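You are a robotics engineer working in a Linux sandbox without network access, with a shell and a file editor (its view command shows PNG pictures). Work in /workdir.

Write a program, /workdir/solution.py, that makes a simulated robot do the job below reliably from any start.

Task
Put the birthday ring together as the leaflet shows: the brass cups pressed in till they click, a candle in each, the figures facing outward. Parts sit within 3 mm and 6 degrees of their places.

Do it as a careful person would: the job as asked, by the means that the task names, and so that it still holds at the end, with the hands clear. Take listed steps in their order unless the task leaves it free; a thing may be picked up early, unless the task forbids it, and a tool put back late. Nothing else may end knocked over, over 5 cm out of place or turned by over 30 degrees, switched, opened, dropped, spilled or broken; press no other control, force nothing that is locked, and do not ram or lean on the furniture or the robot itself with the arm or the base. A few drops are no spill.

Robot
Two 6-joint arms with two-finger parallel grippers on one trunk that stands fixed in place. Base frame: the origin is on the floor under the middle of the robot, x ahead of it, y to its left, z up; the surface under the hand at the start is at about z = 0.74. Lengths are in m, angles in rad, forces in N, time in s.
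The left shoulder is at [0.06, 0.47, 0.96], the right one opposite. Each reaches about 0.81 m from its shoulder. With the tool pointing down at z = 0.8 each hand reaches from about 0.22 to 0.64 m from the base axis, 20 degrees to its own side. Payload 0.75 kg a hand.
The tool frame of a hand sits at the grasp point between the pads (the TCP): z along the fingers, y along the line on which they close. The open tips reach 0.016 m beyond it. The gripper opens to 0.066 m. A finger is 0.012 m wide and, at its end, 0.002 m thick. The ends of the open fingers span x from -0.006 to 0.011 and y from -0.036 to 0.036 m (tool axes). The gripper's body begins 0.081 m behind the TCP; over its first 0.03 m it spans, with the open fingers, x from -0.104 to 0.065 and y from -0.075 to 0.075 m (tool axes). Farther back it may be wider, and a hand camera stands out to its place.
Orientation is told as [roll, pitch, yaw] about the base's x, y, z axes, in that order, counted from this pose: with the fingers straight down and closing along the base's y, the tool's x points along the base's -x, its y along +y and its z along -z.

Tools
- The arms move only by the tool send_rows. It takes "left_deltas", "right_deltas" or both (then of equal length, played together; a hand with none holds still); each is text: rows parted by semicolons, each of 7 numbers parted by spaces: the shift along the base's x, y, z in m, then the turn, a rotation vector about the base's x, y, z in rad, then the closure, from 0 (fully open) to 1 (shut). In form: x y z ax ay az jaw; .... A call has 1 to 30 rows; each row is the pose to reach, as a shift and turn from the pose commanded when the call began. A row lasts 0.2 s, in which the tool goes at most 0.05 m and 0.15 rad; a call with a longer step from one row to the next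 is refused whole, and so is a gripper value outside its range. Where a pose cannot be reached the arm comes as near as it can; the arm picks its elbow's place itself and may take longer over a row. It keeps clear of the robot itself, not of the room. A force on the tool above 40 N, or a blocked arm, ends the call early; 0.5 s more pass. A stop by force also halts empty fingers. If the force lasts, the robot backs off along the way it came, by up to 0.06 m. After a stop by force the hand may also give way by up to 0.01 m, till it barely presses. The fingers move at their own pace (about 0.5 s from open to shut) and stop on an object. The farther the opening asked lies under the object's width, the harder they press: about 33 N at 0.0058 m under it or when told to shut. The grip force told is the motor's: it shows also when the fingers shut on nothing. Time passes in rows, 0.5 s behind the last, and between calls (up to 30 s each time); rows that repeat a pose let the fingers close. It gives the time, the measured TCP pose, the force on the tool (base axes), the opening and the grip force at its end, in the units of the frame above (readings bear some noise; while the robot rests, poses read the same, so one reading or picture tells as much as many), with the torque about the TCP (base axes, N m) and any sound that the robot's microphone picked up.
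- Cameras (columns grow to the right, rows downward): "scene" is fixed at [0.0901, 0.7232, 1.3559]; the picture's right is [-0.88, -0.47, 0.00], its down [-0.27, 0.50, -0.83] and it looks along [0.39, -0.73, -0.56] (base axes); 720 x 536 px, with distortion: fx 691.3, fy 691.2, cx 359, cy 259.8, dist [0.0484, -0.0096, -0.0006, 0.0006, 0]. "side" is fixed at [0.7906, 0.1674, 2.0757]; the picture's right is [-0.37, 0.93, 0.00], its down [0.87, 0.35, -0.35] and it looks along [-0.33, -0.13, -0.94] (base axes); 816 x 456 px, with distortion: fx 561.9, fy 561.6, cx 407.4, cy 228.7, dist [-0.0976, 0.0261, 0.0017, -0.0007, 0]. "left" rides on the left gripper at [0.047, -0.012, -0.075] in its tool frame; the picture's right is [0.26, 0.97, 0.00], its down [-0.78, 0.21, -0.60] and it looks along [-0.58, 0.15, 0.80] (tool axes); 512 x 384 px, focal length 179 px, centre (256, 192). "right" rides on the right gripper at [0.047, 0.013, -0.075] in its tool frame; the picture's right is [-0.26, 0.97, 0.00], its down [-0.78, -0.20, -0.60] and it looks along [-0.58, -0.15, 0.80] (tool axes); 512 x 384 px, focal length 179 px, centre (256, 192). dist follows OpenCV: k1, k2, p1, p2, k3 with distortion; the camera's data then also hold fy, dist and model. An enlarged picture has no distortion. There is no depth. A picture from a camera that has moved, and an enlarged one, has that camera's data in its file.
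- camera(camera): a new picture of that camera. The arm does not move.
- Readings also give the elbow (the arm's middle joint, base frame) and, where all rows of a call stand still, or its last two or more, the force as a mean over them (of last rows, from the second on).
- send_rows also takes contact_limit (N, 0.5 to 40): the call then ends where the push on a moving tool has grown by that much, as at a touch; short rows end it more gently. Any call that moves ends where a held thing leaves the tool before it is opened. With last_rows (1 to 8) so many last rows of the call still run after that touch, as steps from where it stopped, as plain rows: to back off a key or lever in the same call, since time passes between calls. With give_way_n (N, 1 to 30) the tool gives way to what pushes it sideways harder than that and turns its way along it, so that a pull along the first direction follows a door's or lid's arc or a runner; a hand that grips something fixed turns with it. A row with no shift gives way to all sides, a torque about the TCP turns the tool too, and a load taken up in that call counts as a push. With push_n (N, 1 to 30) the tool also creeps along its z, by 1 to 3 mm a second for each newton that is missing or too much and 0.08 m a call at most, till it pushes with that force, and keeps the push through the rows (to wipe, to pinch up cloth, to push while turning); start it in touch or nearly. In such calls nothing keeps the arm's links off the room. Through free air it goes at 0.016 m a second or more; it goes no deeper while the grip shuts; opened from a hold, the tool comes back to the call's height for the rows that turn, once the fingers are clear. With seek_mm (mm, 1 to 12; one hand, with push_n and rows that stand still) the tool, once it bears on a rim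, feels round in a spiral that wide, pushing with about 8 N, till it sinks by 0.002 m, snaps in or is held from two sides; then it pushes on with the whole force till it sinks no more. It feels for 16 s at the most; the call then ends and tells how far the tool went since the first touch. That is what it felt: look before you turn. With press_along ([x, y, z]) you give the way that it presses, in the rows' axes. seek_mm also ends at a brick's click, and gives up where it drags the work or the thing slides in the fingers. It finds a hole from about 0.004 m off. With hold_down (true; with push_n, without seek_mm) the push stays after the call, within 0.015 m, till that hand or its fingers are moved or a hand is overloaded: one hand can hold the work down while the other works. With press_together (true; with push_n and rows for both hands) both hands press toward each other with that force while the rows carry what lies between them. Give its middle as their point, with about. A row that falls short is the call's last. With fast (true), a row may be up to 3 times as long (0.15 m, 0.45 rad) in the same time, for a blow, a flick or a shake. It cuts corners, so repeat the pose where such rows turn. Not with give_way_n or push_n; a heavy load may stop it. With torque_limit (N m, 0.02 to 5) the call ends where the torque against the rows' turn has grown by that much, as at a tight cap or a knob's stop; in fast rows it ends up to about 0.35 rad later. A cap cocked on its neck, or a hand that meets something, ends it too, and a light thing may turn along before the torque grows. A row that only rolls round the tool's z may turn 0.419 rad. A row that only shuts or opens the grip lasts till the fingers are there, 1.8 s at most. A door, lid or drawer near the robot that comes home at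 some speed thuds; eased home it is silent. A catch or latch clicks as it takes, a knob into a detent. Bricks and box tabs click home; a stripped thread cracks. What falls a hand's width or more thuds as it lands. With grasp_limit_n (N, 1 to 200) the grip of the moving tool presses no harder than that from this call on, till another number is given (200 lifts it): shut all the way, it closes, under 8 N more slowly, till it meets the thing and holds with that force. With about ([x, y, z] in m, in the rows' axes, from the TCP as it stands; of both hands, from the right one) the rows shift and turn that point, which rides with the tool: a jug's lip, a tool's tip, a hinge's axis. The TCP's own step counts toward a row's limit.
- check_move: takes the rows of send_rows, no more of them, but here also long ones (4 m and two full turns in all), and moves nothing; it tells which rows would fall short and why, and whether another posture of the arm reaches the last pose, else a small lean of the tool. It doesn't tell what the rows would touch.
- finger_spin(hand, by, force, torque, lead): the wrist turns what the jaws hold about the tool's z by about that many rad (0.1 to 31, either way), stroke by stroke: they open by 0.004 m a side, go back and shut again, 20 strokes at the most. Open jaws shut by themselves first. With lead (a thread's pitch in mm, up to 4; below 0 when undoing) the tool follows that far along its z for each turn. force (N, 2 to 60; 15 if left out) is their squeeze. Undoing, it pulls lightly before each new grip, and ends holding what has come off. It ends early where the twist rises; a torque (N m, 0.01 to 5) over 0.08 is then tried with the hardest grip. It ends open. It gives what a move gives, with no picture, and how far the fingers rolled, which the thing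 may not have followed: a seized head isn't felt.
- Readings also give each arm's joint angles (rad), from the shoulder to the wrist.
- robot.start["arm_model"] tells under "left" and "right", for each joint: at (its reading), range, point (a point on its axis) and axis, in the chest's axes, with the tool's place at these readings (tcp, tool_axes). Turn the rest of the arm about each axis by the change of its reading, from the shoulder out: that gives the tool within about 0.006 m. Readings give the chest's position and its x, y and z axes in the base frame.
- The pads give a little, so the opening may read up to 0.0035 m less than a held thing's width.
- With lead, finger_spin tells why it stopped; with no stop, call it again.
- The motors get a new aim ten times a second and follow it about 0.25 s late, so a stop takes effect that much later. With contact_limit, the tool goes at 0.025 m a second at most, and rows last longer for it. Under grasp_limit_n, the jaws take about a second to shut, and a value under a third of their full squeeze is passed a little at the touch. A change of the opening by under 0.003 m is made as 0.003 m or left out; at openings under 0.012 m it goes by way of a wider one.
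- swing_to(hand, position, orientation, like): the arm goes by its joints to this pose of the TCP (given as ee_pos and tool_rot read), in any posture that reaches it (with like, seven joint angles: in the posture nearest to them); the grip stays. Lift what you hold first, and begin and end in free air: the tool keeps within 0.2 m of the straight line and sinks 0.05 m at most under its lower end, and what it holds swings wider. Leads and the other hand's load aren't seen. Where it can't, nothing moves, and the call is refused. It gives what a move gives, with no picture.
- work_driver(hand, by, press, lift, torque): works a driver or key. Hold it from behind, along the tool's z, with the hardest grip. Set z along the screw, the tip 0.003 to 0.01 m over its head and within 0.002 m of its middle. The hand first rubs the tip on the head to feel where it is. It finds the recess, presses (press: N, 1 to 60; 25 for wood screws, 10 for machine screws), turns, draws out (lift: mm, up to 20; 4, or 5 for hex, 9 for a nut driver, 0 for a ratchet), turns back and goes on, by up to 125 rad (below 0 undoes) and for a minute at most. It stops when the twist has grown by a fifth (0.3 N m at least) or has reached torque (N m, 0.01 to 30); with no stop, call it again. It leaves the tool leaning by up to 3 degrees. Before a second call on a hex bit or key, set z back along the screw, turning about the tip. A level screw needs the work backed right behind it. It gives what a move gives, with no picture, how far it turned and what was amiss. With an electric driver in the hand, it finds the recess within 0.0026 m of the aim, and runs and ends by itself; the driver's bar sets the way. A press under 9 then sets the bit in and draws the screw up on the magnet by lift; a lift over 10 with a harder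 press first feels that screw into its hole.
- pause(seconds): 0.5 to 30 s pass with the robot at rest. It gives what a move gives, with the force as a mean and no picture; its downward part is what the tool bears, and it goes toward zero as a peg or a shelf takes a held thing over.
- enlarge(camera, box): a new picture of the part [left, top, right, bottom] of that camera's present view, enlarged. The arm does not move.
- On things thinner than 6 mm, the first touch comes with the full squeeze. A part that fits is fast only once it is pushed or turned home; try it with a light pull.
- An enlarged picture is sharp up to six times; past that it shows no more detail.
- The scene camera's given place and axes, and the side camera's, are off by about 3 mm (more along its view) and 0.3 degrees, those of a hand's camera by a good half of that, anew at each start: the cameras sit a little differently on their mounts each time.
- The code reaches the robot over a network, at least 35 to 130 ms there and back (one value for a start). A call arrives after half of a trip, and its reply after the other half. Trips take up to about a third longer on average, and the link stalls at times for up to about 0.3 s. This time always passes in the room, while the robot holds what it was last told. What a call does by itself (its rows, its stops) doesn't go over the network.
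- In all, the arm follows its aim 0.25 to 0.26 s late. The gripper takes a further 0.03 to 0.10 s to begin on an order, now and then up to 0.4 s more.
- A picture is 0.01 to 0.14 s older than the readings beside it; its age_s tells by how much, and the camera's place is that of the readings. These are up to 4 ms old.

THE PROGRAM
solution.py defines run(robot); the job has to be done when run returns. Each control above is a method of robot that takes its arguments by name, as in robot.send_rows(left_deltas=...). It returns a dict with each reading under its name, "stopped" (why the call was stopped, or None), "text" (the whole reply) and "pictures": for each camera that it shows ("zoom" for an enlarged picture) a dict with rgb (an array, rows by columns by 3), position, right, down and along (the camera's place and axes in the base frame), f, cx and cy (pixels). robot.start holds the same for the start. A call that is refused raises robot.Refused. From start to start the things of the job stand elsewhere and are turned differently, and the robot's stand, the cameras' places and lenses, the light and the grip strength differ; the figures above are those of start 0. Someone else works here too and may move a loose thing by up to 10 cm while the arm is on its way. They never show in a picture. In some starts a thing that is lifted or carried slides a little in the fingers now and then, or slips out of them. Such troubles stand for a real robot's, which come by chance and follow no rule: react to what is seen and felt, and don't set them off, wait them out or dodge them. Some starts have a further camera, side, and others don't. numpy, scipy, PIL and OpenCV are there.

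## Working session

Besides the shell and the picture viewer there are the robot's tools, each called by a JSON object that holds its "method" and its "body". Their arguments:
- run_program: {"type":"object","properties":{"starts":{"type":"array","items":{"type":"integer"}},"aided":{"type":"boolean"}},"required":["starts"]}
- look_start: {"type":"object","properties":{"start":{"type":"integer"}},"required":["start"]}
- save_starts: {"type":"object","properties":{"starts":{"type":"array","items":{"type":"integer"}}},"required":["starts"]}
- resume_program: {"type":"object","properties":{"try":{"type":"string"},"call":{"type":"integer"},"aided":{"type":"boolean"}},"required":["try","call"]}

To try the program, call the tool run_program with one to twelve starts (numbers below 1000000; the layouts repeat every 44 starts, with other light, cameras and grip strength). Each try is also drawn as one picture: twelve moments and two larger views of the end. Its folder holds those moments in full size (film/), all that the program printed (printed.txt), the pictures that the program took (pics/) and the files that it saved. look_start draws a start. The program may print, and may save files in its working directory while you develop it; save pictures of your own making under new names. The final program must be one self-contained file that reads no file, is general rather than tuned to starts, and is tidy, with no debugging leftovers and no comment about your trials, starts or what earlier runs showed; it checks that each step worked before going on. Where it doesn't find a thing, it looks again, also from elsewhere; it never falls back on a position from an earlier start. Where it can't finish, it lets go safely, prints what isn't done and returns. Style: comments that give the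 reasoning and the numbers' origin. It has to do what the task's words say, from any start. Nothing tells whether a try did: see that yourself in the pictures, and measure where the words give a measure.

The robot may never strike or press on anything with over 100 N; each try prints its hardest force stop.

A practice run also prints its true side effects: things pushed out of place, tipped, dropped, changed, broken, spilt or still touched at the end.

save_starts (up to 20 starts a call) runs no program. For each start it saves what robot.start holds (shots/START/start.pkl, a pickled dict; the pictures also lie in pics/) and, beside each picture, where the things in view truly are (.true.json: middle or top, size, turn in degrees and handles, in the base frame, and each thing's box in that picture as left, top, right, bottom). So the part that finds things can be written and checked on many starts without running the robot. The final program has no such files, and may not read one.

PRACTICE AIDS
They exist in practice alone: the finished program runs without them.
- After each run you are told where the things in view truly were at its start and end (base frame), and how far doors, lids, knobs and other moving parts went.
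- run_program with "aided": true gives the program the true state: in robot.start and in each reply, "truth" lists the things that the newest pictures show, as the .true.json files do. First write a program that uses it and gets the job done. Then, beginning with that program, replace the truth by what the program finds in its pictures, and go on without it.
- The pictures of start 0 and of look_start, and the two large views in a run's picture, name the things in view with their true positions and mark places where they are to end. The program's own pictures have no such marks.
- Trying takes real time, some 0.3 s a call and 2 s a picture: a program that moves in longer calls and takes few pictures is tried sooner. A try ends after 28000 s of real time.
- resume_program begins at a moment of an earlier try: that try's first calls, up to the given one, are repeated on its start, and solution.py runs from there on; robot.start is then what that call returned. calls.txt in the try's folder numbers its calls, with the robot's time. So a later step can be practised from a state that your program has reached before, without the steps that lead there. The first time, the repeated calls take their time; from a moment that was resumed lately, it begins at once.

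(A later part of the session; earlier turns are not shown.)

{"method": "run_program", "body": {"starts": [660,661,665,668,670,674,679,684,689,693,697,702]}}

```text
start 660: the program ran to its end; ended at 952 s after 660 calls; force stops 0; side effects: none; picture: runs/061_start660/film.png
truly, at the start (base frame, m): ring quarter middle [0.537, 0.026, 0.749], turned -174.0 degrees; ring quarter middle [0.508, 0.255, 0.749], turned -63.0 degrees; ring quarter middle [0.338, -0.029, 0.749], turned 105.0 degrees; ring quarter middle [0.32, 0.249, 0.749], turned 37.0 degrees; birthday candle middle [0.562, -0.109, 0.785], turned 180.0 degrees; birthday candle middle [0.562, -0.148, 0.785], turned 180.0 degrees; birthday candle middle [0.562, -0.187, 0.785], turned 180.0 degrees; birthday candle middle [0.562, -0.226, 0.785], turned 180.0 degrees; birthday candle middle [0.562, -0.265, 0.785], turned 180.0 degrees; heart figure middle [0.348, -0.146, 0.764], turned 26.0 degrees; flower figure middle [0.517, -0.357, 0.768], turned 3.0 degrees; five figure middle [0.476, -0.051, 0.771], turned -64.0 degrees; brass candle cup middle [0.44, 0.129, 0.752], turned 69.0 degrees; brass candle cup middle [0.364, 0.139, 0.752], turned -6.0 degrees; brass candle cup middle [0.271, -0.258, 0.752], turned 144.0 degrees; brass candle cup middle [0.371, -0.336, 0.752], turned -170.0 degrees
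truly, at the end (base frame, m): ring quarter middle [0.362, -0.025, 0.749], turned -178.0 degrees; ring quarter middle [0.434, 0.051, 0.749], turned -88.0 degrees; ring quarter middle [0.358, 0.123, 0.749], turned 2.0 degrees; ring quarter middle [0.286, 0.047, 0.749], turned 92.0 degrees; birthday candle middle [0.331, -0.028, 0.798], turned -122.0 degrees; birthday candle middle [0.437, 0.02, 0.798], turned 157.0 degrees; birthday candle middle [0.435, 0.083, 0.798], turned -132.0 degrees; birthday candle middle [0.326, 0.124, 0.798], turned -80.0 degrees; birthday candle middle [0.282, 0.079, 0.798], turned -139.0 degrees; heart figure middle [0.284, 0.016, 0.771], turned 114.0 degrees; flower figure middle [0.394, -0.026, 0.775], turned 24.0 degrees; five figure middle [0.389, 0.126, 0.778], turned 159.0 degrees; brass candle cup middle [0.437, 0.019, 0.761], turned -151.0 degrees; brass candle cup middle [0.435, 0.082, 0.761], turned -4.0 degrees; brass candle cup middle [0.331, -0.028, 0.761], turned -178.0 degrees; brass candle cup middle [0.282, 0.078, 0.761], turned -68.0 degrees

start 661: the program ran to its end; ended at 930 s after 661 calls; force stops 1, the hardest at 41 N; side effects: none; picture: runs/061_start661/film.png
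truly, at the start (base frame, m): ring quarter middle [0.323, 0.025, 0.749], turned 86.0 degrees; ring quarter middle [0.508, 0.037, 0.749], turned -90.0 degrees; ring quarter middle [0.325, 0.204, 0.749], turned -84.0 degrees; ring quarter middle [0.52, 0.188, 0.749], turned -169.0 degrees; birthday candle middle [0.575, -0.204, 0.785], turned 180.0 degrees; birthday candle middle [0.575, -0.243, 0.785], turned 180.0 degrees; birthday candle middle [0.575, -0.282, 0.785], turned 180.0 degrees; birthday candle middle [0.575, -0.321, 0.785], turned 180.0 degrees; birthday candle middle [0.575, -0.36, 0.785], turned 180.0 degrees; heart figure middle [0.364, -0.174, 0.764], turned 70.0 degrees; flower figure middle [0.348, -0.241, 0.768], turned 80.0 degrees; five figure middle [0.386, -0.116, 0.771], turned 49.0 degrees; brass candle cup middle [0.255, -0.01, 0.752], turned 93.0 degrees; brass candle cup middle [0.505, -0.137, 0.752], turned -15.0 degrees; brass candle cup middle [0.444, 0.007, 0.752], turned -172.0 degrees; brass candle cup middle [0.717, -0.355, 0.752], turned 82.0 degrees
truly, at the end (base frame, m): ring quarter middle [0.36, -0.163, 0.749], turned -177.0 degrees; ring quarter middle [0.432, -0.086, 0.749], turned -88.0 degrees; ring quarter middle [0.355, -0.016, 0.749], turned 2.0 degrees; ring quarter middle [0.284, -0.092, 0.749], turned 92.0 degrees; birthday candle middle [0.329, -0.167, 0.798], turned 159.0 degrees; birthday candle middle [0.435, -0.118, 0.798], turned 140.0 degrees; birthday candle middle [0.433, -0.055, 0.798], turned 145.0 degrees; birthday candle middle [0.323, -0.014, 0.798], turned 140.0 degrees; birthday candle middle [0.28, -0.061, 0.798], turned -114.0 degrees; heart figure middle [0.282, -0.124, 0.771], turned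 115.0 degrees; flower figure middle [0.391, -0.164, 0.775], turned 25.0 degrees; five figure middle [0.386, -0.012, 0.778], turned 160.0 degrees; brass candle cup middle [0.323, -0.015, 0.761], turned 3.0 degrees; brass candle cup middle [0.435, -0.118, 0.761], turned -10.0 degrees; brass candle cup middle [0.433, -0.055, 0.761], turned 104.0 degrees; brass candle cup middle [0.28, -0.061, 0.761], turned -115.0 degrees

start 665: the program ran to its end; ended at 1057 s after 686 calls; force stops 0; side effects: none; picture: runs/061_start665/film.png
truly, at the start (base frame, m): ring quarter middle [0.539, 0.066, 0.749], turned -88.0 degrees; ring quarter middle [0.55, 0.374, 0.749], turned -177.0 degrees; ring quarter middle [0.339, 0.066, 0.749], turned 6.0 degrees; ring quarter middle [0.386, 0.228, 0.749], turned -114.0 degrees; birthday candle middle [0.544, -0.059, 0.785], turned -166.0 degrees; birthday candle middle [0.553, -0.097, 0.785], turned -166.0 degrees; birthday candle middle [0.562, -0.135, 0.785], turned -166.0 degrees; birthday candle middle [0.572, -0.173, 0.785], turned -166.0 degrees; birthday candle middle [0.581, -0.211, 0.785], turned -166.0 degrees; heart figure middle [0.314, -0.225, 0.764], turned -34.0 degrees; flower figure middle [0.538, 0.212, 0.768], turned 70.0 degrees; five figure middle [0.656, -0.218, 0.771], turned 66.0 degrees; brass candle cup middle [0.33, -0.139, 0.752], turned 41.0 degrees; brass candle cup middle [0.283, 0.158, 0.752], turned 93.0 degrees; brass candle cup middle [0.399, -0.069, 0.752], turned 8.0 degrees; brass candle cup middle [0.272, -0.108, 0.752], turned -110.0 degrees
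truly, at the end (base frame, m): ring quarter middle [0.276, 0.036, 0.749], turned 89.0 degrees; ring quarter middle [0.349, -0.038, 0.749], turned 179.0 degrees; ring quarter middle [0.424, 0.034, 0.749], turned -91.0 degrees; ring quarter middle [0.352, 0.109, 0.749], turned 0.0 degrees; birthday candle middle [0.275, 0.068, 0.798], turned -41.0 degrees; birthday candle middle [0.317, -0.041, 0.798], turned 1.0 degrees; birthday candle middle [0.38, -0.041, 0.798], turned -72.0 degrees; birthday candle middle [0.428, 0.066, 0.798], turned -103.0 degrees; birthday candle middle [0.383, 0.112, 0.798], turned -141.0 degrees; heart figure middle [0.32, 0.111, 0.771], turned 22.0 degrees; flower figure middle [0.273, 0.005, 0.775], turned 111.0 degrees; five figure middle [0.426, 0.002, 0.778], turned 66.0 degrees; brass candle cup middle [0.381, -0.041, 0.761], turned 32.0 degrees; brass candle cup middle [0.274, 0.068, 0.761], turned 87.0 degrees; brass candle cup middle [0.428, 0.066, 0.761], turned -135.0 degrees; brass candle cup middle [0.317, -0.04, 0.761], turned -104.0 degrees

start 668: the program ran to its end; ended at 932 s after 638 calls; force stops 0; side effects: none; picture: runs/061_start668/film.png
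truly, at the start (base frame, m): ring quarter middle [0.488, 0.204, 0.749], turned 93.0 degrees; ring quarter middle [0.545, 0.389, 0.749], turned 4.0 degrees; ring quarter middle [0.343, 0.243, 0.749], turned 179.0 degrees; ring quarter middle [0.308, 0.136, 0.749], turned -160.0 degrees; birthday candle middle [0.525, -0.054, 0.785], turned 180.0 degrees; birthday candle middle [0.525, -0.093, 0.785], turned 180.0 degrees; birthday candle middle [0.525, -0.132, 0.785], turned 180.0 degrees; birthday candle middle [0.525, -0.171, 0.785], turned 180.0 degrees; birthday candle middle [0.525, -0.21, 0.785], turned 180.0 degrees; heart figure middle [0.544, 0.013, 0.764], turned 6.0 degrees; flower figure middle [0.352, -0.103, 0.768], turned -29.0 degrees; five figure middle [0.224, -0.071, 0.771], turned 142.0 degrees; brass candle cup middle [0.453, 0.075, 0.752], turned 171.0 degrees; brass candle cup middle [0.31, -0.015, 0.752], turned 157.0 degrees; brass candle cup middle [0.674, -0.18, 0.752], turned -32.0 degrees; brass candle cup middle [0.37, 0.024, 0.752], turned 85.0 degrees
truly, at the end (base frame, m): ring quarter middle [0.244, 0.083, 0.749], turned 62.0 degrees; ring quarter middle [0.274, -0.017, 0.749], turned 151.0 degrees; ring quarter middle [0.374, 0.013, 0.749], turned -118.0 degrees; ring quarter middle [0.344, 0.112, 0.749], turned -28.0 degrees; birthday candle middle [0.257, 0.112, 0.798], turned 132.0 degrees; birthday candle middle [0.245, -0.004, 0.798], turned -170.0 degrees; birthday candle middle [0.301, -0.034, 0.798], turned 161.0 degrees; birthday candle middle [0.391, 0.039, 0.798], turned 144.0 degrees; birthday candle middle [0.373, 0.1, 0.798], turned 160.0 degrees; heart figure middle [0.318, 0.129, 0.771], turned -7.0 degrees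; flower figure middle [0.227, 0.057, 0.775], turned -96.0 degrees; five figure middle [0.361, -0.016, 0.778], turned 40.0 degrees; brass candle cup middle [0.3, -0.035, 0.761], turned 149.0 degrees; brass candle cup middle [0.391, 0.039, 0.761], turned 171.0 degrees; brass candle cup middle [0.373, 0.099, 0.761], turned 15.0 degrees; brass candle cup middle [0.257, 0.112, 0.761], turned 89.0 degrees

start 670: the program ran to its end; ended at 1025 s after 680 calls; force stops 0; side effects: none; picture: runs/061_start670/film.png
truly, at the start (base frame, m): ring quarter middle [0.518, 0.095, 0.749], turned -62.0 degrees; ring quarter middle [0.534, 0.281, 0.749], turned 5.0 degrees; ring quarter middle [0.342, 0.025, 0.749], turned 150.0 degrees; ring quarter middle [0.372, 0.257, 0.749], turned -57.0 degrees; birthday candle middle [0.559, -0.135, 0.785], turned -175.0 degrees; birthday candle middle [0.562, -0.174, 0.785], turned -175.0 degrees; birthday candle middle [0.566, -0.212, 0.785], turned -175.0 degrees; birthday candle middle [0.569, -0.251, 0.785], turned -175.0 degrees; birthday candle middle [0.573, -0.29, 0.785], turned -175.0 degrees; heart figure middle [0.722, -0.274, 0.764], turned 148.0 degrees; flower figure middle [0.39, -0.278, 0.749], turned -83.0 degrees; five figure middle [0.362, -0.141, 0.771], turned 3.0 degrees; brass candle cup middle [0.486, -0.064, 0.752], turned 70.0 degrees; brass candle cup middle [0.287, -0.144, 0.752], turned 169.0 degrees; brass candle cup middle [0.33, -0.284, 0.752], turned 152.0 degrees; brass candle cup middle [0.252, -0.273, 0.752], turned 73.0 degrees
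truly, at the end (base frame, m): ring quarter middle [0.429, -0.025, 0.749], turned -120.0 degrees; ring quarter middle [0.402, 0.077, 0.749], turned -31.0 degrees; ring quarter middle [0.301, 0.051, 0.749], turned 60.0 degrees; ring quarter middle [0.328, -0.051, 0.749], turned 149.0 degrees; birthday candle middle [0.415, -0.053, 0.798], turned -31.0 degrees; birthday candle middle [0.431, 0.063, 0.798], turned -100.0 degrees; birthday candle middle [0.377, 0.095, 0.798], turned -72.0 degrees; birthday candle middle [0.284, 0.025, 0.798], turned 162.0 degrees; birthday candle middle [0.3, -0.037, 0.798], turned -133.0 degrees; heart figure middle [0.354, -0.069, 0.771], turned 172.0 degrees; flower figure middle [0.447, 0.002, 0.775], turned 82.0 degrees; five figure middle [0.315, 0.08, 0.778], turned -144.0 degrees; brass candle cup middle [0.415, -0.053, 0.761], turned -42.0 degrees; brass candle cup middle [0.431, 0.063, 0.761], turned -76.0 degrees; brass candle cup middle [0.3, -0.037, 0.761], turned -137.0 degrees; brass candle cup middle [0.284, 0.025, 0.761], turned -147.0 degrees

start 674: the program ran to its end; ended at 983 s after 661 calls; force stops 0; side effects: none; picture: runs/061_start674/film.png
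truly, at the start (base frame, m): ring quarter middle [0.561, 0.022, 0.749], turned -3.0 degrees; ring quarter middle [0.586, 0.234, 0.749], turned 102.0 degrees; ring quarter middle [0.36, 0.163, 0.749], turned -121.0 degrees; ring quarter middle [0.485, 0.254, 0.749], turned -86.0 degrees; birthday candle middle [0.585, -0.115, 0.785], turned -168.0 degrees; birthday candle middle [0.593, -0.153, 0.785], turned -168.0 degrees; birthday candle middle [0.601, -0.191, 0.785], turned -168.0 degrees; birthday candle middle [0.61, -0.23, 0.785], turned -168.0 degrees; birthday candle middle [0.618, -0.268, 0.785], turned -168.0 degrees; heart figure middle [0.335, -0.087, 0.764], turned 87.0 degrees; flower figure middle [0.444, -0.038, 0.768], turned -165.0 degrees; five figure middle [0.434, -0.225, 0.771], turned -43.0 degrees; brass candle cup middle [0.459, -0.284, 0.752], turned -75.0 degrees; brass candle cup middle [0.391, -0.312, 0.752], turned -17.0 degrees; brass candle cup middle [0.563, 0.117, 0.752], turned -138.0 degrees; brass candle cup middle [0.34, -0.216, 0.752], turned 168.0 degrees
truly, at the end (base frame, m): ring quarter middle [0.367, 0.001, 0.749], turned 30.0 degrees; ring quarter middle [0.341, -0.101, 0.749], turned 121.0 degrees; ring quarter middle [0.442, -0.127, 0.749], turned -149.0 degrees; ring quarter middle [0.468, -0.025, 0.749], turned -59.0 degrees; birthday candle middle [0.393, 0.019, 0.798], turned -42.0 degrees; birthday candle middle [0.323, -0.075, 0.798], turned 36.0 degrees; birthday candle middle [0.355, -0.129, 0.798], turned -116.0 degrees; birthday candle middle [0.47, -0.113, 0.798], turned -113.0 degrees; birthday candle middle [0.486, -0.051, 0.798], turned -130.0 degrees; heart figure middle [0.454, 0.003, 0.771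], turned 143.0 degrees; flower figure middle [0.338, -0.013, 0.775], turned 53.0 degrees; five figure middle [0.416, -0.145, 0.778], turned 8.0 degrees; brass candle cup middle [0.47, -0.113, 0.761], turned -10.0 degrees; brass candle cup middle [0.486, -0.051, 0.761], turned -134.0 degrees; brass candle cup middle [0.393, 0.019, 0.761], turned -115.0 degrees; brass candle cup middle [0.355, -0.129, 0.761], turned 162.0 degrees
Looking again, since the blue quarter is not where it was.

start 679: the program ran to its end; ended at 992 s after 660 calls; force stops 0; side effects: none; picture: runs/061_start679/film.png
truly, at the start (base frame, m): ring quarter middle [0.459, 0.035, 0.749], turned 72.0 degrees; ring quarter middle [0.506, 0.257, 0.749], turned -98.0 degrees; ring quarter middle [0.236, 0.322, 0.749], turned 90.0 degrees; ring quarter middle [0.367, 0.211, 0.749], turned 77.0 degrees; birthday candle middle [0.51, -0.098, 0.785], turned -174.0 degrees; birthday candle middle [0.514, -0.137, 0.785], turned -174.0 degrees; birthday candle middle [0.519, -0.176, 0.785], turned -174.0 degrees; birthday candle middle [0.523, -0.214, 0.785], turned -174.0 degrees; birthday candle middle [0.527, -0.253, 0.785], turned -174.0 degrees; heart figure middle [0.304, -0.157, 0.764], turned -22.0 degrees; flower figure middle [0.226, 0.113, 0.768], turned 63.0 degrees; five figure middle [0.255, -0.221, 0.771], turned -162.0 degrees; brass candle cup middle [0.365, 0.081, 0.752], turned -60.0 degrees; brass candle cup middle [0.263, 0.037, 0.752], turned 100.0 degrees; brass candle cup middle [0.266, -0.081, 0.752], turned -90.0 degrees; brass candle cup middle [0.35, -0.088, 0.752], turned 82.0 degrees
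truly, at the end (base frame, m): ring quarter middle [0.344, 0.05, 0.749], turned -31.0 degrees; ring quarter middle [0.243, 0.026, 0.749], turned 59.0 degrees; ring quarter middle [0.267, -0.076, 0.749], turned 148.0 degrees; ring quarter middle [0.369, -0.051, 0.749], turned -121.0 degrees; birthday candle middle [0.372, 0.036, 0.798], turned 165.0 degrees; birthday candle middle [0.257, 0.054, 0.798], turned 161.0 degrees; birthday candle middle [0.224, 0.0, 0.798], turned -66.0 degrees; birthday candle middle [0.293, -0.094, 0.798], turned 165.0 degrees; birthday candle middle [0.355, -0.079, 0.798], turned -148.0 degrees; heart figure middle [0.388, -0.025, 0.771], turned -99.0 degrees; flower figure middle [0.318, 0.068, 0.775], turned 171.0 degrees; five figure middle [0.239, -0.061, 0.778], turned -52.0 degrees; brass candle cup middle [0.355, -0.079, 0.761], turned 147.0 degrees; brass candle cup middle [0.372, 0.036, 0.761], turned 78.0 degrees; brass candle cup middle [0.293, -0.094, 0.761], turned -61.0 degrees; brass candle cup middle [0.224, 0.0, 0.761], turned 178.0 degrees

start 684: the program ran to its end; ended at 1488 s after 777 calls; force stops 0; side effects: none; picture: runs/061_start684/film.png
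truly, at the start (base frame, m): ring quarter middle [0.56, -0.003, 0.749], turned 44.0 degrees; ring quarter middle [0.613, 0.18, 0.749], turned -107.0 degrees; ring quarter middle [0.39, -0.031, 0.749], turned -40.0 degrees; ring quarter middle [0.394, 0.157, 0.749], turned -85.0 degrees; birthday candle middle [0.622, -0.177, 0.785], turned -175.0 degrees; birthday candle middle [0.625, -0.216, 0.785], turned -175.0 degrees; birthday candle middle [0.629, -0.255, 0.785], turned -175.0 degrees; birthday candle middle [0.632, -0.293, 0.785], turned -175.0 degrees; birthday candle middle [0.636, -0.332, 0.785], turned -175.0 degrees; heart figure middle [0.57, -0.279, 0.75], turned 70.0 degrees; flower figure middle [0.522, -0.124, 0.768], turned -96.0 degrees; five figure middle [0.398, -0.187, 0.771], turned -4.0 degrees; brass candle cup middle [0.382, -0.241, 0.752], turned 49.0 degrees; brass candle cup middle [0.443, -0.151, 0.752], turned -64.0 degrees; brass candle cup middle [0.445, -0.218, 0.752], turned 75.0 degrees; brass candle cup middle [0.335, -0.173, 0.752], turned 30.0 degrees
truly, at the end (base frame, m): ring quarter middle [0.34, -0.062, 0.749], turned 120.0 degrees; ring quarter middle [0.707, 0.215, 0.749], turned -108.0 degrees; ring quarter middle [0.508, 0.116, 0.749], turned -45.0 degrees; ring quarter middle [0.394, 0.157, 0.749], turned -85.0 degrees; birthday candle middle [0.323, -0.036, 0.798], turned -2.0 degrees; birthday candle middle [0.626, -0.214, 0.785], turned -175.0 degrees; birthday candle middle [0.629, -0.253, 0.785], turned -175.0 degrees; birthday candle middle [0.632, -0.292, 0.785], turned -175.0 degrees; birthday candle middle [0.635, -0.331, 0.785], turned -175.0 degrees; heart figure middle [0.57, -0.279, 0.75],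 turned 70.0 degrees; flower figure middle [0.354, -0.091, 0.775], turned -39.0 degrees; five figure middle [0.398, -0.187, 0.771], turned -4.0 degrees; brass candle cup middle [0.382, -0.241, 0.752], turned 49.0 degrees; brass candle cup middle [0.443, -0.151, 0.752], turned -64.0 degrees; brass candle cup middle [0.445, -0.218, 0.752], turned 75.0 degrees; brass candle cup middle [0.323, -0.036, 0.761], turned 89.0 degrees
Looking again, since the green quarter is not where it was.
Looking again, since no hand can bring the green quarter to its place.
Looking again, since no hand can bring the green quarter to its place.
Looking again, since no hand can bring the green quarter to its place.
Looking again, since no hand can bring the green quarter to its place.
Looking again, since no hand can bring the green quarter to its place.
Looking again, since no hand can bring the green quarter to its place.
Looking again, since no hand can bring the green quarter to its place.
Looking again, since no hand can bring the green quarter to its place.
Looking again, since no hand can bring the green quarter to its place.
Not done: the green quarter.
Not done: the yellow quarter.
Not done: the red quarter.
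Not done: a cup in the green quarter.
Not done: a cup in the green quarter.
Not done: a cup in the yellow quarter.
Not done: a cup in the red quarter.
Not done: a candle in the green quarter.
Not done: a candle in the green quarter.
Not done: a candle in the yellow quarter.
Not done: a candle in the red quarter.
Not done: a five in the yellow quarter.
Not done: a heart in the red quarter.

start 689: the program ran to its end; ended at 902 s after 625 calls; force stops 0; side effects: none; picture: runs/061_start689/film.png
truly, at the start (base frame, m): ring quarter middle [0.47, -0.054, 0.749], turned 8.0 degrees; ring quarter middle [0.472, 0.058, 0.749], turned -16.0 degrees; ring quarter middle [0.234, 0.082, 0.749], turned -86.0 degrees; ring quarter middle [0.351, 0.221, 0.749], turned -177.0 degrees; birthday candle middle [0.505, -0.162, 0.785], turned -178.0 degrees; birthday candle middle [0.507, -0.201, 0.785], turned -178.0 degrees; birthday candle middle [0.508, -0.24, 0.785], turned -178.0 degrees; birthday candle middle [0.51, -0.279, 0.785], turned -178.0 degrees; birthday candle middle [0.512, -0.318, 0.785], turned -178.0 degrees; heart figure middle [0.225, -0.069, 0.764], turned 77.0 degrees; flower figure middle [0.276, -0.185, 0.768], turned -178.0 degrees; five figure middle [0.262, -0.244, 0.771], turned -142.0 degrees; brass candle cup middle [0.329, -0.176, 0.752], turned 16.0 degrees; brass candle cup middle [0.326, -0.249, 0.752], turned -173.0 degrees; brass candle cup middle [0.353, 0.134, 0.752], turned 42.0 degrees; brass candle cup middle [0.29, -0.069, 0.752], turned 5.0 degrees
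truly, at the end (base frame, m): ring quarter middle [0.391, -0.087, 0.749], turned -147.0 degrees; ring quarter middle [0.413, 0.016, 0.749], turned -57.0 degrees; ring quarter middle [0.311, 0.038, 0.749], turned 33.0 degrees; ring quarter middle [0.29, -0.065, 0.749], turned 123.0 degrees; birthday candle middle [0.366, -0.106, 0.798], turned 147.0 degrees; birthday candle middle [0.432, -0.009, 0.798], turned -62.0 degrees; birthday candle middle [0.397, 0.044, 0.798], turned -77.0 degrees; birthday candle middle [0.283, 0.022, 0.798], turned 163.0 degrees; birthday candle middle [0.27, -0.04, 0.798], turned -135.0 degrees; heart figure middle [0.305, -0.092, 0.771], turned 145.0 degrees; flower figure middle [0.419, -0.071, 0.775], turned -124.0 degrees; five figure middle [0.335, 0.057, 0.778], turned -170.0 degrees; brass candle cup middle [0.366, -0.106, 0.761], turned 56.0 degrees; brass candle cup middle [0.283, 0.022, 0.761], turned -129.0 degrees; brass candle cup middle [0.398, 0.044, 0.761], turned 29.0 degrees; brass candle cup middle [0.27, -0.04, 0.761], turned 61.0 degrees

start 693: the program ran to its end; ended at 891 s after 575 calls; force stops 0; side effects: none; picture: runs/061_start693/film.png
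truly, at the start (base frame, m): ring quarter middle [0.415, -0.036, 0.749], turned 45.0 degrees; ring quarter middle [0.499, 0.125, 0.749], turned -23.0 degrees; ring quarter middle [0.323, 0.166, 0.749], turned -105.0 degrees; ring quarter middle [0.432, 0.288, 0.749], turned -81.0 degrees; birthday candle middle [0.569, -0.128, 0.785], turned 167.0 degrees; birthday candle middle [0.561, -0.166, 0.785], turned 167.0 degrees; birthday candle middle [0.552, -0.204, 0.785], turned 167.0 degrees; birthday candle middle [0.543, -0.242, 0.785], turned 167.0 degrees; birthday candle middle [0.534, -0.28, 0.785], turned 167.0 degrees; heart figure middle [0.286, -0.025, 0.764], turned -95.0 degrees; flower figure middle [0.36, -0.226, 0.768], turned -126.0 degrees; five figure middle [0.377, -0.327, 0.771], turned 114.0 degrees; brass candle cup middle [0.374, -0.166, 0.752], turned -69.0 degrees; brass candle cup middle [0.237, -0.012, 0.752], turned -24.0 degrees; brass candle cup middle [0.272, -0.161, 0.752], turned -13.0 degrees; brass candle cup middle [0.289, -0.239, 0.752], turned 87.0 degrees
truly, at the end (base frame, m): ring quarter middle [0.429, -0.067, 0.749], turned -119.0 degrees; ring quarter middle [0.401, 0.034, 0.749], turned -30.0 degrees; ring quarter middle [0.3, 0.006, 0.749], turned 61.0 degrees; ring quarter middle [0.329, -0.095, 0.749], turned 151.0 degrees; birthday candle middle [0.416, -0.096, 0.798], turned 146.0 degrees; birthday candle middle [0.429, 0.02, 0.798], turned 142.0 degrees; birthday candle middle [0.375, 0.052, 0.798], turned 143.0 degrees; birthday candle middle [0.283, -0.021, 0.798], turned 156.0 degrees; birthday candle middle [0.3, -0.082, 0.798], turned -143.0 degrees; heart figure middle [0.356, -0.113, 0.771], turned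 174.0 degrees; flower figure middle [0.447, -0.041, 0.775], turned -97.0 degrees; five figure middle [0.313, 0.035, 0.778], turned -141.0 degrees; brass candle cup middle [0.416, -0.096, 0.761], turned -110.0 degrees; brass candle cup middle [0.301, -0.082, 0.761], turned -164.0 degrees; brass candle cup middle [0.429, 0.02, 0.761], turned 162.0 degrees; brass candle cup middle [0.374, 0.051, 0.761], turned -96.0 degrees

start 697: the program ran to its end; ended at 957 s after 653 calls; force stops 0; side effects: none; picture: runs/061_start697/film.png
truly, at the start (base frame, m): ring quarter middle [0.281, -0.272, 0.749], turned 2.0 degrees; ring quarter middle [0.492, 0.175, 0.749], turned -65.0 degrees; ring quarter middle [0.351, 0.188, 0.749], turned 83.0 degrees; ring quarter middle [0.353, 0.012, 0.749], turned -95.0 degrees; birthday candle middle [0.526, -0.208, 0.785], turned -179.0 degrees; birthday candle middle [0.527, -0.247, 0.785], turned -179.0 degrees; birthday candle middle [0.528, -0.286, 0.785], turned -179.0 degrees; birthday candle middle [0.529, -0.325, 0.785], turned -179.0 degrees; birthday candle middle [0.53, -0.364, 0.785], turned -179.0 degrees; heart figure middle [0.523, -0.142, 0.764], turned 103.0 degrees; flower figure middle [0.346, -0.122, 0.768], turned 12.0 degrees; five figure middle [0.457, -0.147, 0.771], turned -64.0 degrees; brass candle cup middle [0.267, 0.014, 0.752], turned 77.0 degrees; brass candle cup middle [0.233, 0.077, 0.752], turned -38.0 degrees; brass candle cup middle [0.453, -0.036, 0.752], turned 76.0 degrees; brass candle cup middle [0.543, -0.008, 0.752], turned -16.0 degrees
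truly, at the end (base frame, m): ring quarter middle [0.377, -0.088, 0.749], turned -120.0 degrees; ring quarter middle [0.351, 0.013, 0.749], turned -30.0 degrees; ring quarter middle [0.25, -0.014, 0.749], turned 60.0 degrees; ring quarter middle [0.276, -0.115, 0.749], turned 150.0 degrees; birthday candle middle [0.364, -0.117, 0.798], turned 144.0 degrees; birthday candle middle [0.38, -0.001, 0.798], turned -52.0 degrees; birthday candle middle [0.325, 0.031, 0.798], turned -37.0 degrees; birthday candle middle [0.232, -0.04, 0.798], turned 116.0 degrees; birthday candle middle [0.248, -0.101, 0.798], turned -126.0 degrees; heart figure middle [0.302, -0.133, 0.771], turned 173.0 degrees; flower figure middle [0.395, -0.062, 0.775], turned 82.0 degrees; five figure middle [0.264, 0.014, 0.778], turned -142.0 degrees; brass candle cup middle [0.232, -0.04, 0.761], turned 107.0 degrees; brass candle cup middle [0.325, 0.031, 0.761], turned 89.0 degrees; brass candle cup middle [0.379, -0.001, 0.761], turned 76.0 degrees; brass candle cup middle [0.248, -0.101, 0.761], turned -155.0 degrees

start 702: the program ran to its end; ended at 997 s after 680 calls; force stops 0; side effects: none; picture: runs/061_start702/film.png
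truly, at the start (base frame, m): ring quarter middle [0.527, 0.035, 0.749], turned -37.0 degrees; ring quarter middle [0.529, 0.208, 0.749], turned -78.0 degrees; ring quarter middle [0.334, 0.227, 0.749], turned -85.0 degrees; ring quarter middle [0.428, 0.209, 0.749], turned -86.0 degrees; birthday candle middle [0.534, -0.174, 0.785], turned -171.0 degrees; birthday candle middle [0.541, -0.212, 0.785], turned -171.0 degrees; birthday candle middle [0.547, -0.251, 0.785], turned -171.0 degrees; birthday candle middle [0.553, -0.289, 0.785], turned -171.0 degrees; birthday candle middle [0.559, -0.328, 0.785], turned -171.0 degrees; heart figure middle [0.324, -0.182, 0.764], turned 106.0 degrees; flower figure middle [0.58, -0.08, 0.768], turned -163.0 degrees; five figure middle [0.691, -0.258, 0.771], turned 165.0 degrees; brass candle cup middle [0.351, 0.108, 0.752], turned 111.0 degrees; brass candle cup middle [0.298, 0.039, 0.752], turned 103.0 degrees; brass candle cup middle [0.396, -0.122, 0.752], turned -131.0 degrees; brass candle cup middle [0.364, -0.032, 0.752], turned -117.0 degrees
truly, at the end (base frame, m): ring quarter middle [0.424, -0.038, 0.749], turned -91.0 degrees; ring quarter middle [0.351, 0.037, 0.749], turned -1.0 degrees; ring quarter middle [0.276, -0.036, 0.749], turned 90.0 degrees; ring quarter middle [0.349, -0.111, 0.749], turned 179.0 degrees; birthday candle middle [0.426, -0.07, 0.798], turned 148.0 degrees; birthday candle middle [0.382, 0.039, 0.798], turned -57.0 degrees; birthday candle middle [0.319, 0.039, 0.798], turned -42.0 degrees; birthday candle middle [0.273, -0.068, 0.798], turned 155.0 degrees; birthday candle middle [0.318, -0.113, 0.798], turned -134.0 degrees; heart figure middle [0.381, -0.113, 0.771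], turned 22.0 degrees; flower figure middle [0.427, -0.007, 0.775], turned -68.0 degrees; five figure middle [0.274, -0.005, 0.778], turned -113.0 degrees; brass candle cup middle [0.382, 0.039, 0.761], turned 126.0 degrees; brass candle cup middle [0.319, 0.039, 0.761], turned 109.0 degrees; brass candle cup middle [0.426, -0.07, 0.761], turned -93.0 degrees; brass candle cup middle [0.273, -0.068, 0.761], turned -133.0 degrees
Looking again, since the cup is not where it was.
```

```bash
cd /workdir; ls; ls runs | tail -20
```

```text
calib.pkl
keep
pics
runs
shots
solution.py
src
start0
tools
060_start485
060_start494
060_start526
060_start538
060_start570
060_start582
060_start614
060_start626
061_start660
061_start661
061_start665
061_start668
061_start670
061_start674
061_start679
061_start684
061_start689
061_start693
061_start697
061_start702
```

```bash
cd /workdir; wc -l src/*; ls runs/061_start684; cat runs/061_start684/printed.txt | head -80
```

```text
      0 src/__pycache__
    119 src/a_geometry.py
    184 src/b_shapes.py
    338 src/c_vision.py
    297 src/d_arm.py
    298 src/e_finding.py
    140 src/f_table.py
    180 src/g_room.py
    337 src/h_world.py
      6 src/header.txt
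    183 src/i_plan.py
    311 src/j_errand.py
    340 src/k_job.py
   2733 total
calls.txt
film
film.png
pics
printed.txt
solution.py
Looking again, since the green quarter is not where it was.
Looking again, since no hand can bring the green quarter to its place.
Looking again, since no hand can bring the green quarter to its place.
Looking again, since no hand can bring the green quarter to its place.
Looking again, since no hand can bring the green quarter to its place.
Looking again, since no hand can bring the green quarter to its place.
Looking again, since no hand can bring the green quarter to its place.
Looking again, since no hand can bring the green quarter to its place.
Looking again, since no hand can bring the green quarter to its place.
Looking again, since no hand can bring the green quarter to its place.
Not done: the green quarter.
Not done: the yellow quarter.
Not done: the red quarter.
Not done: a cup in the green quarter.
Not done: a cup in the green quarter.
Not done: a cup in the yellow quarter.
Not done: a cup in the red quarter.
Not done: a candle in the green quarter.
Not done: a candle in the green quarter.
Not done: a candle in the yellow quarter.
Not done: a candle in the red quarter.
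Not done: a five in the yellow quarter.
Not done: a heart in the red quarter.wc: src/__pycache__: Is a directory
```

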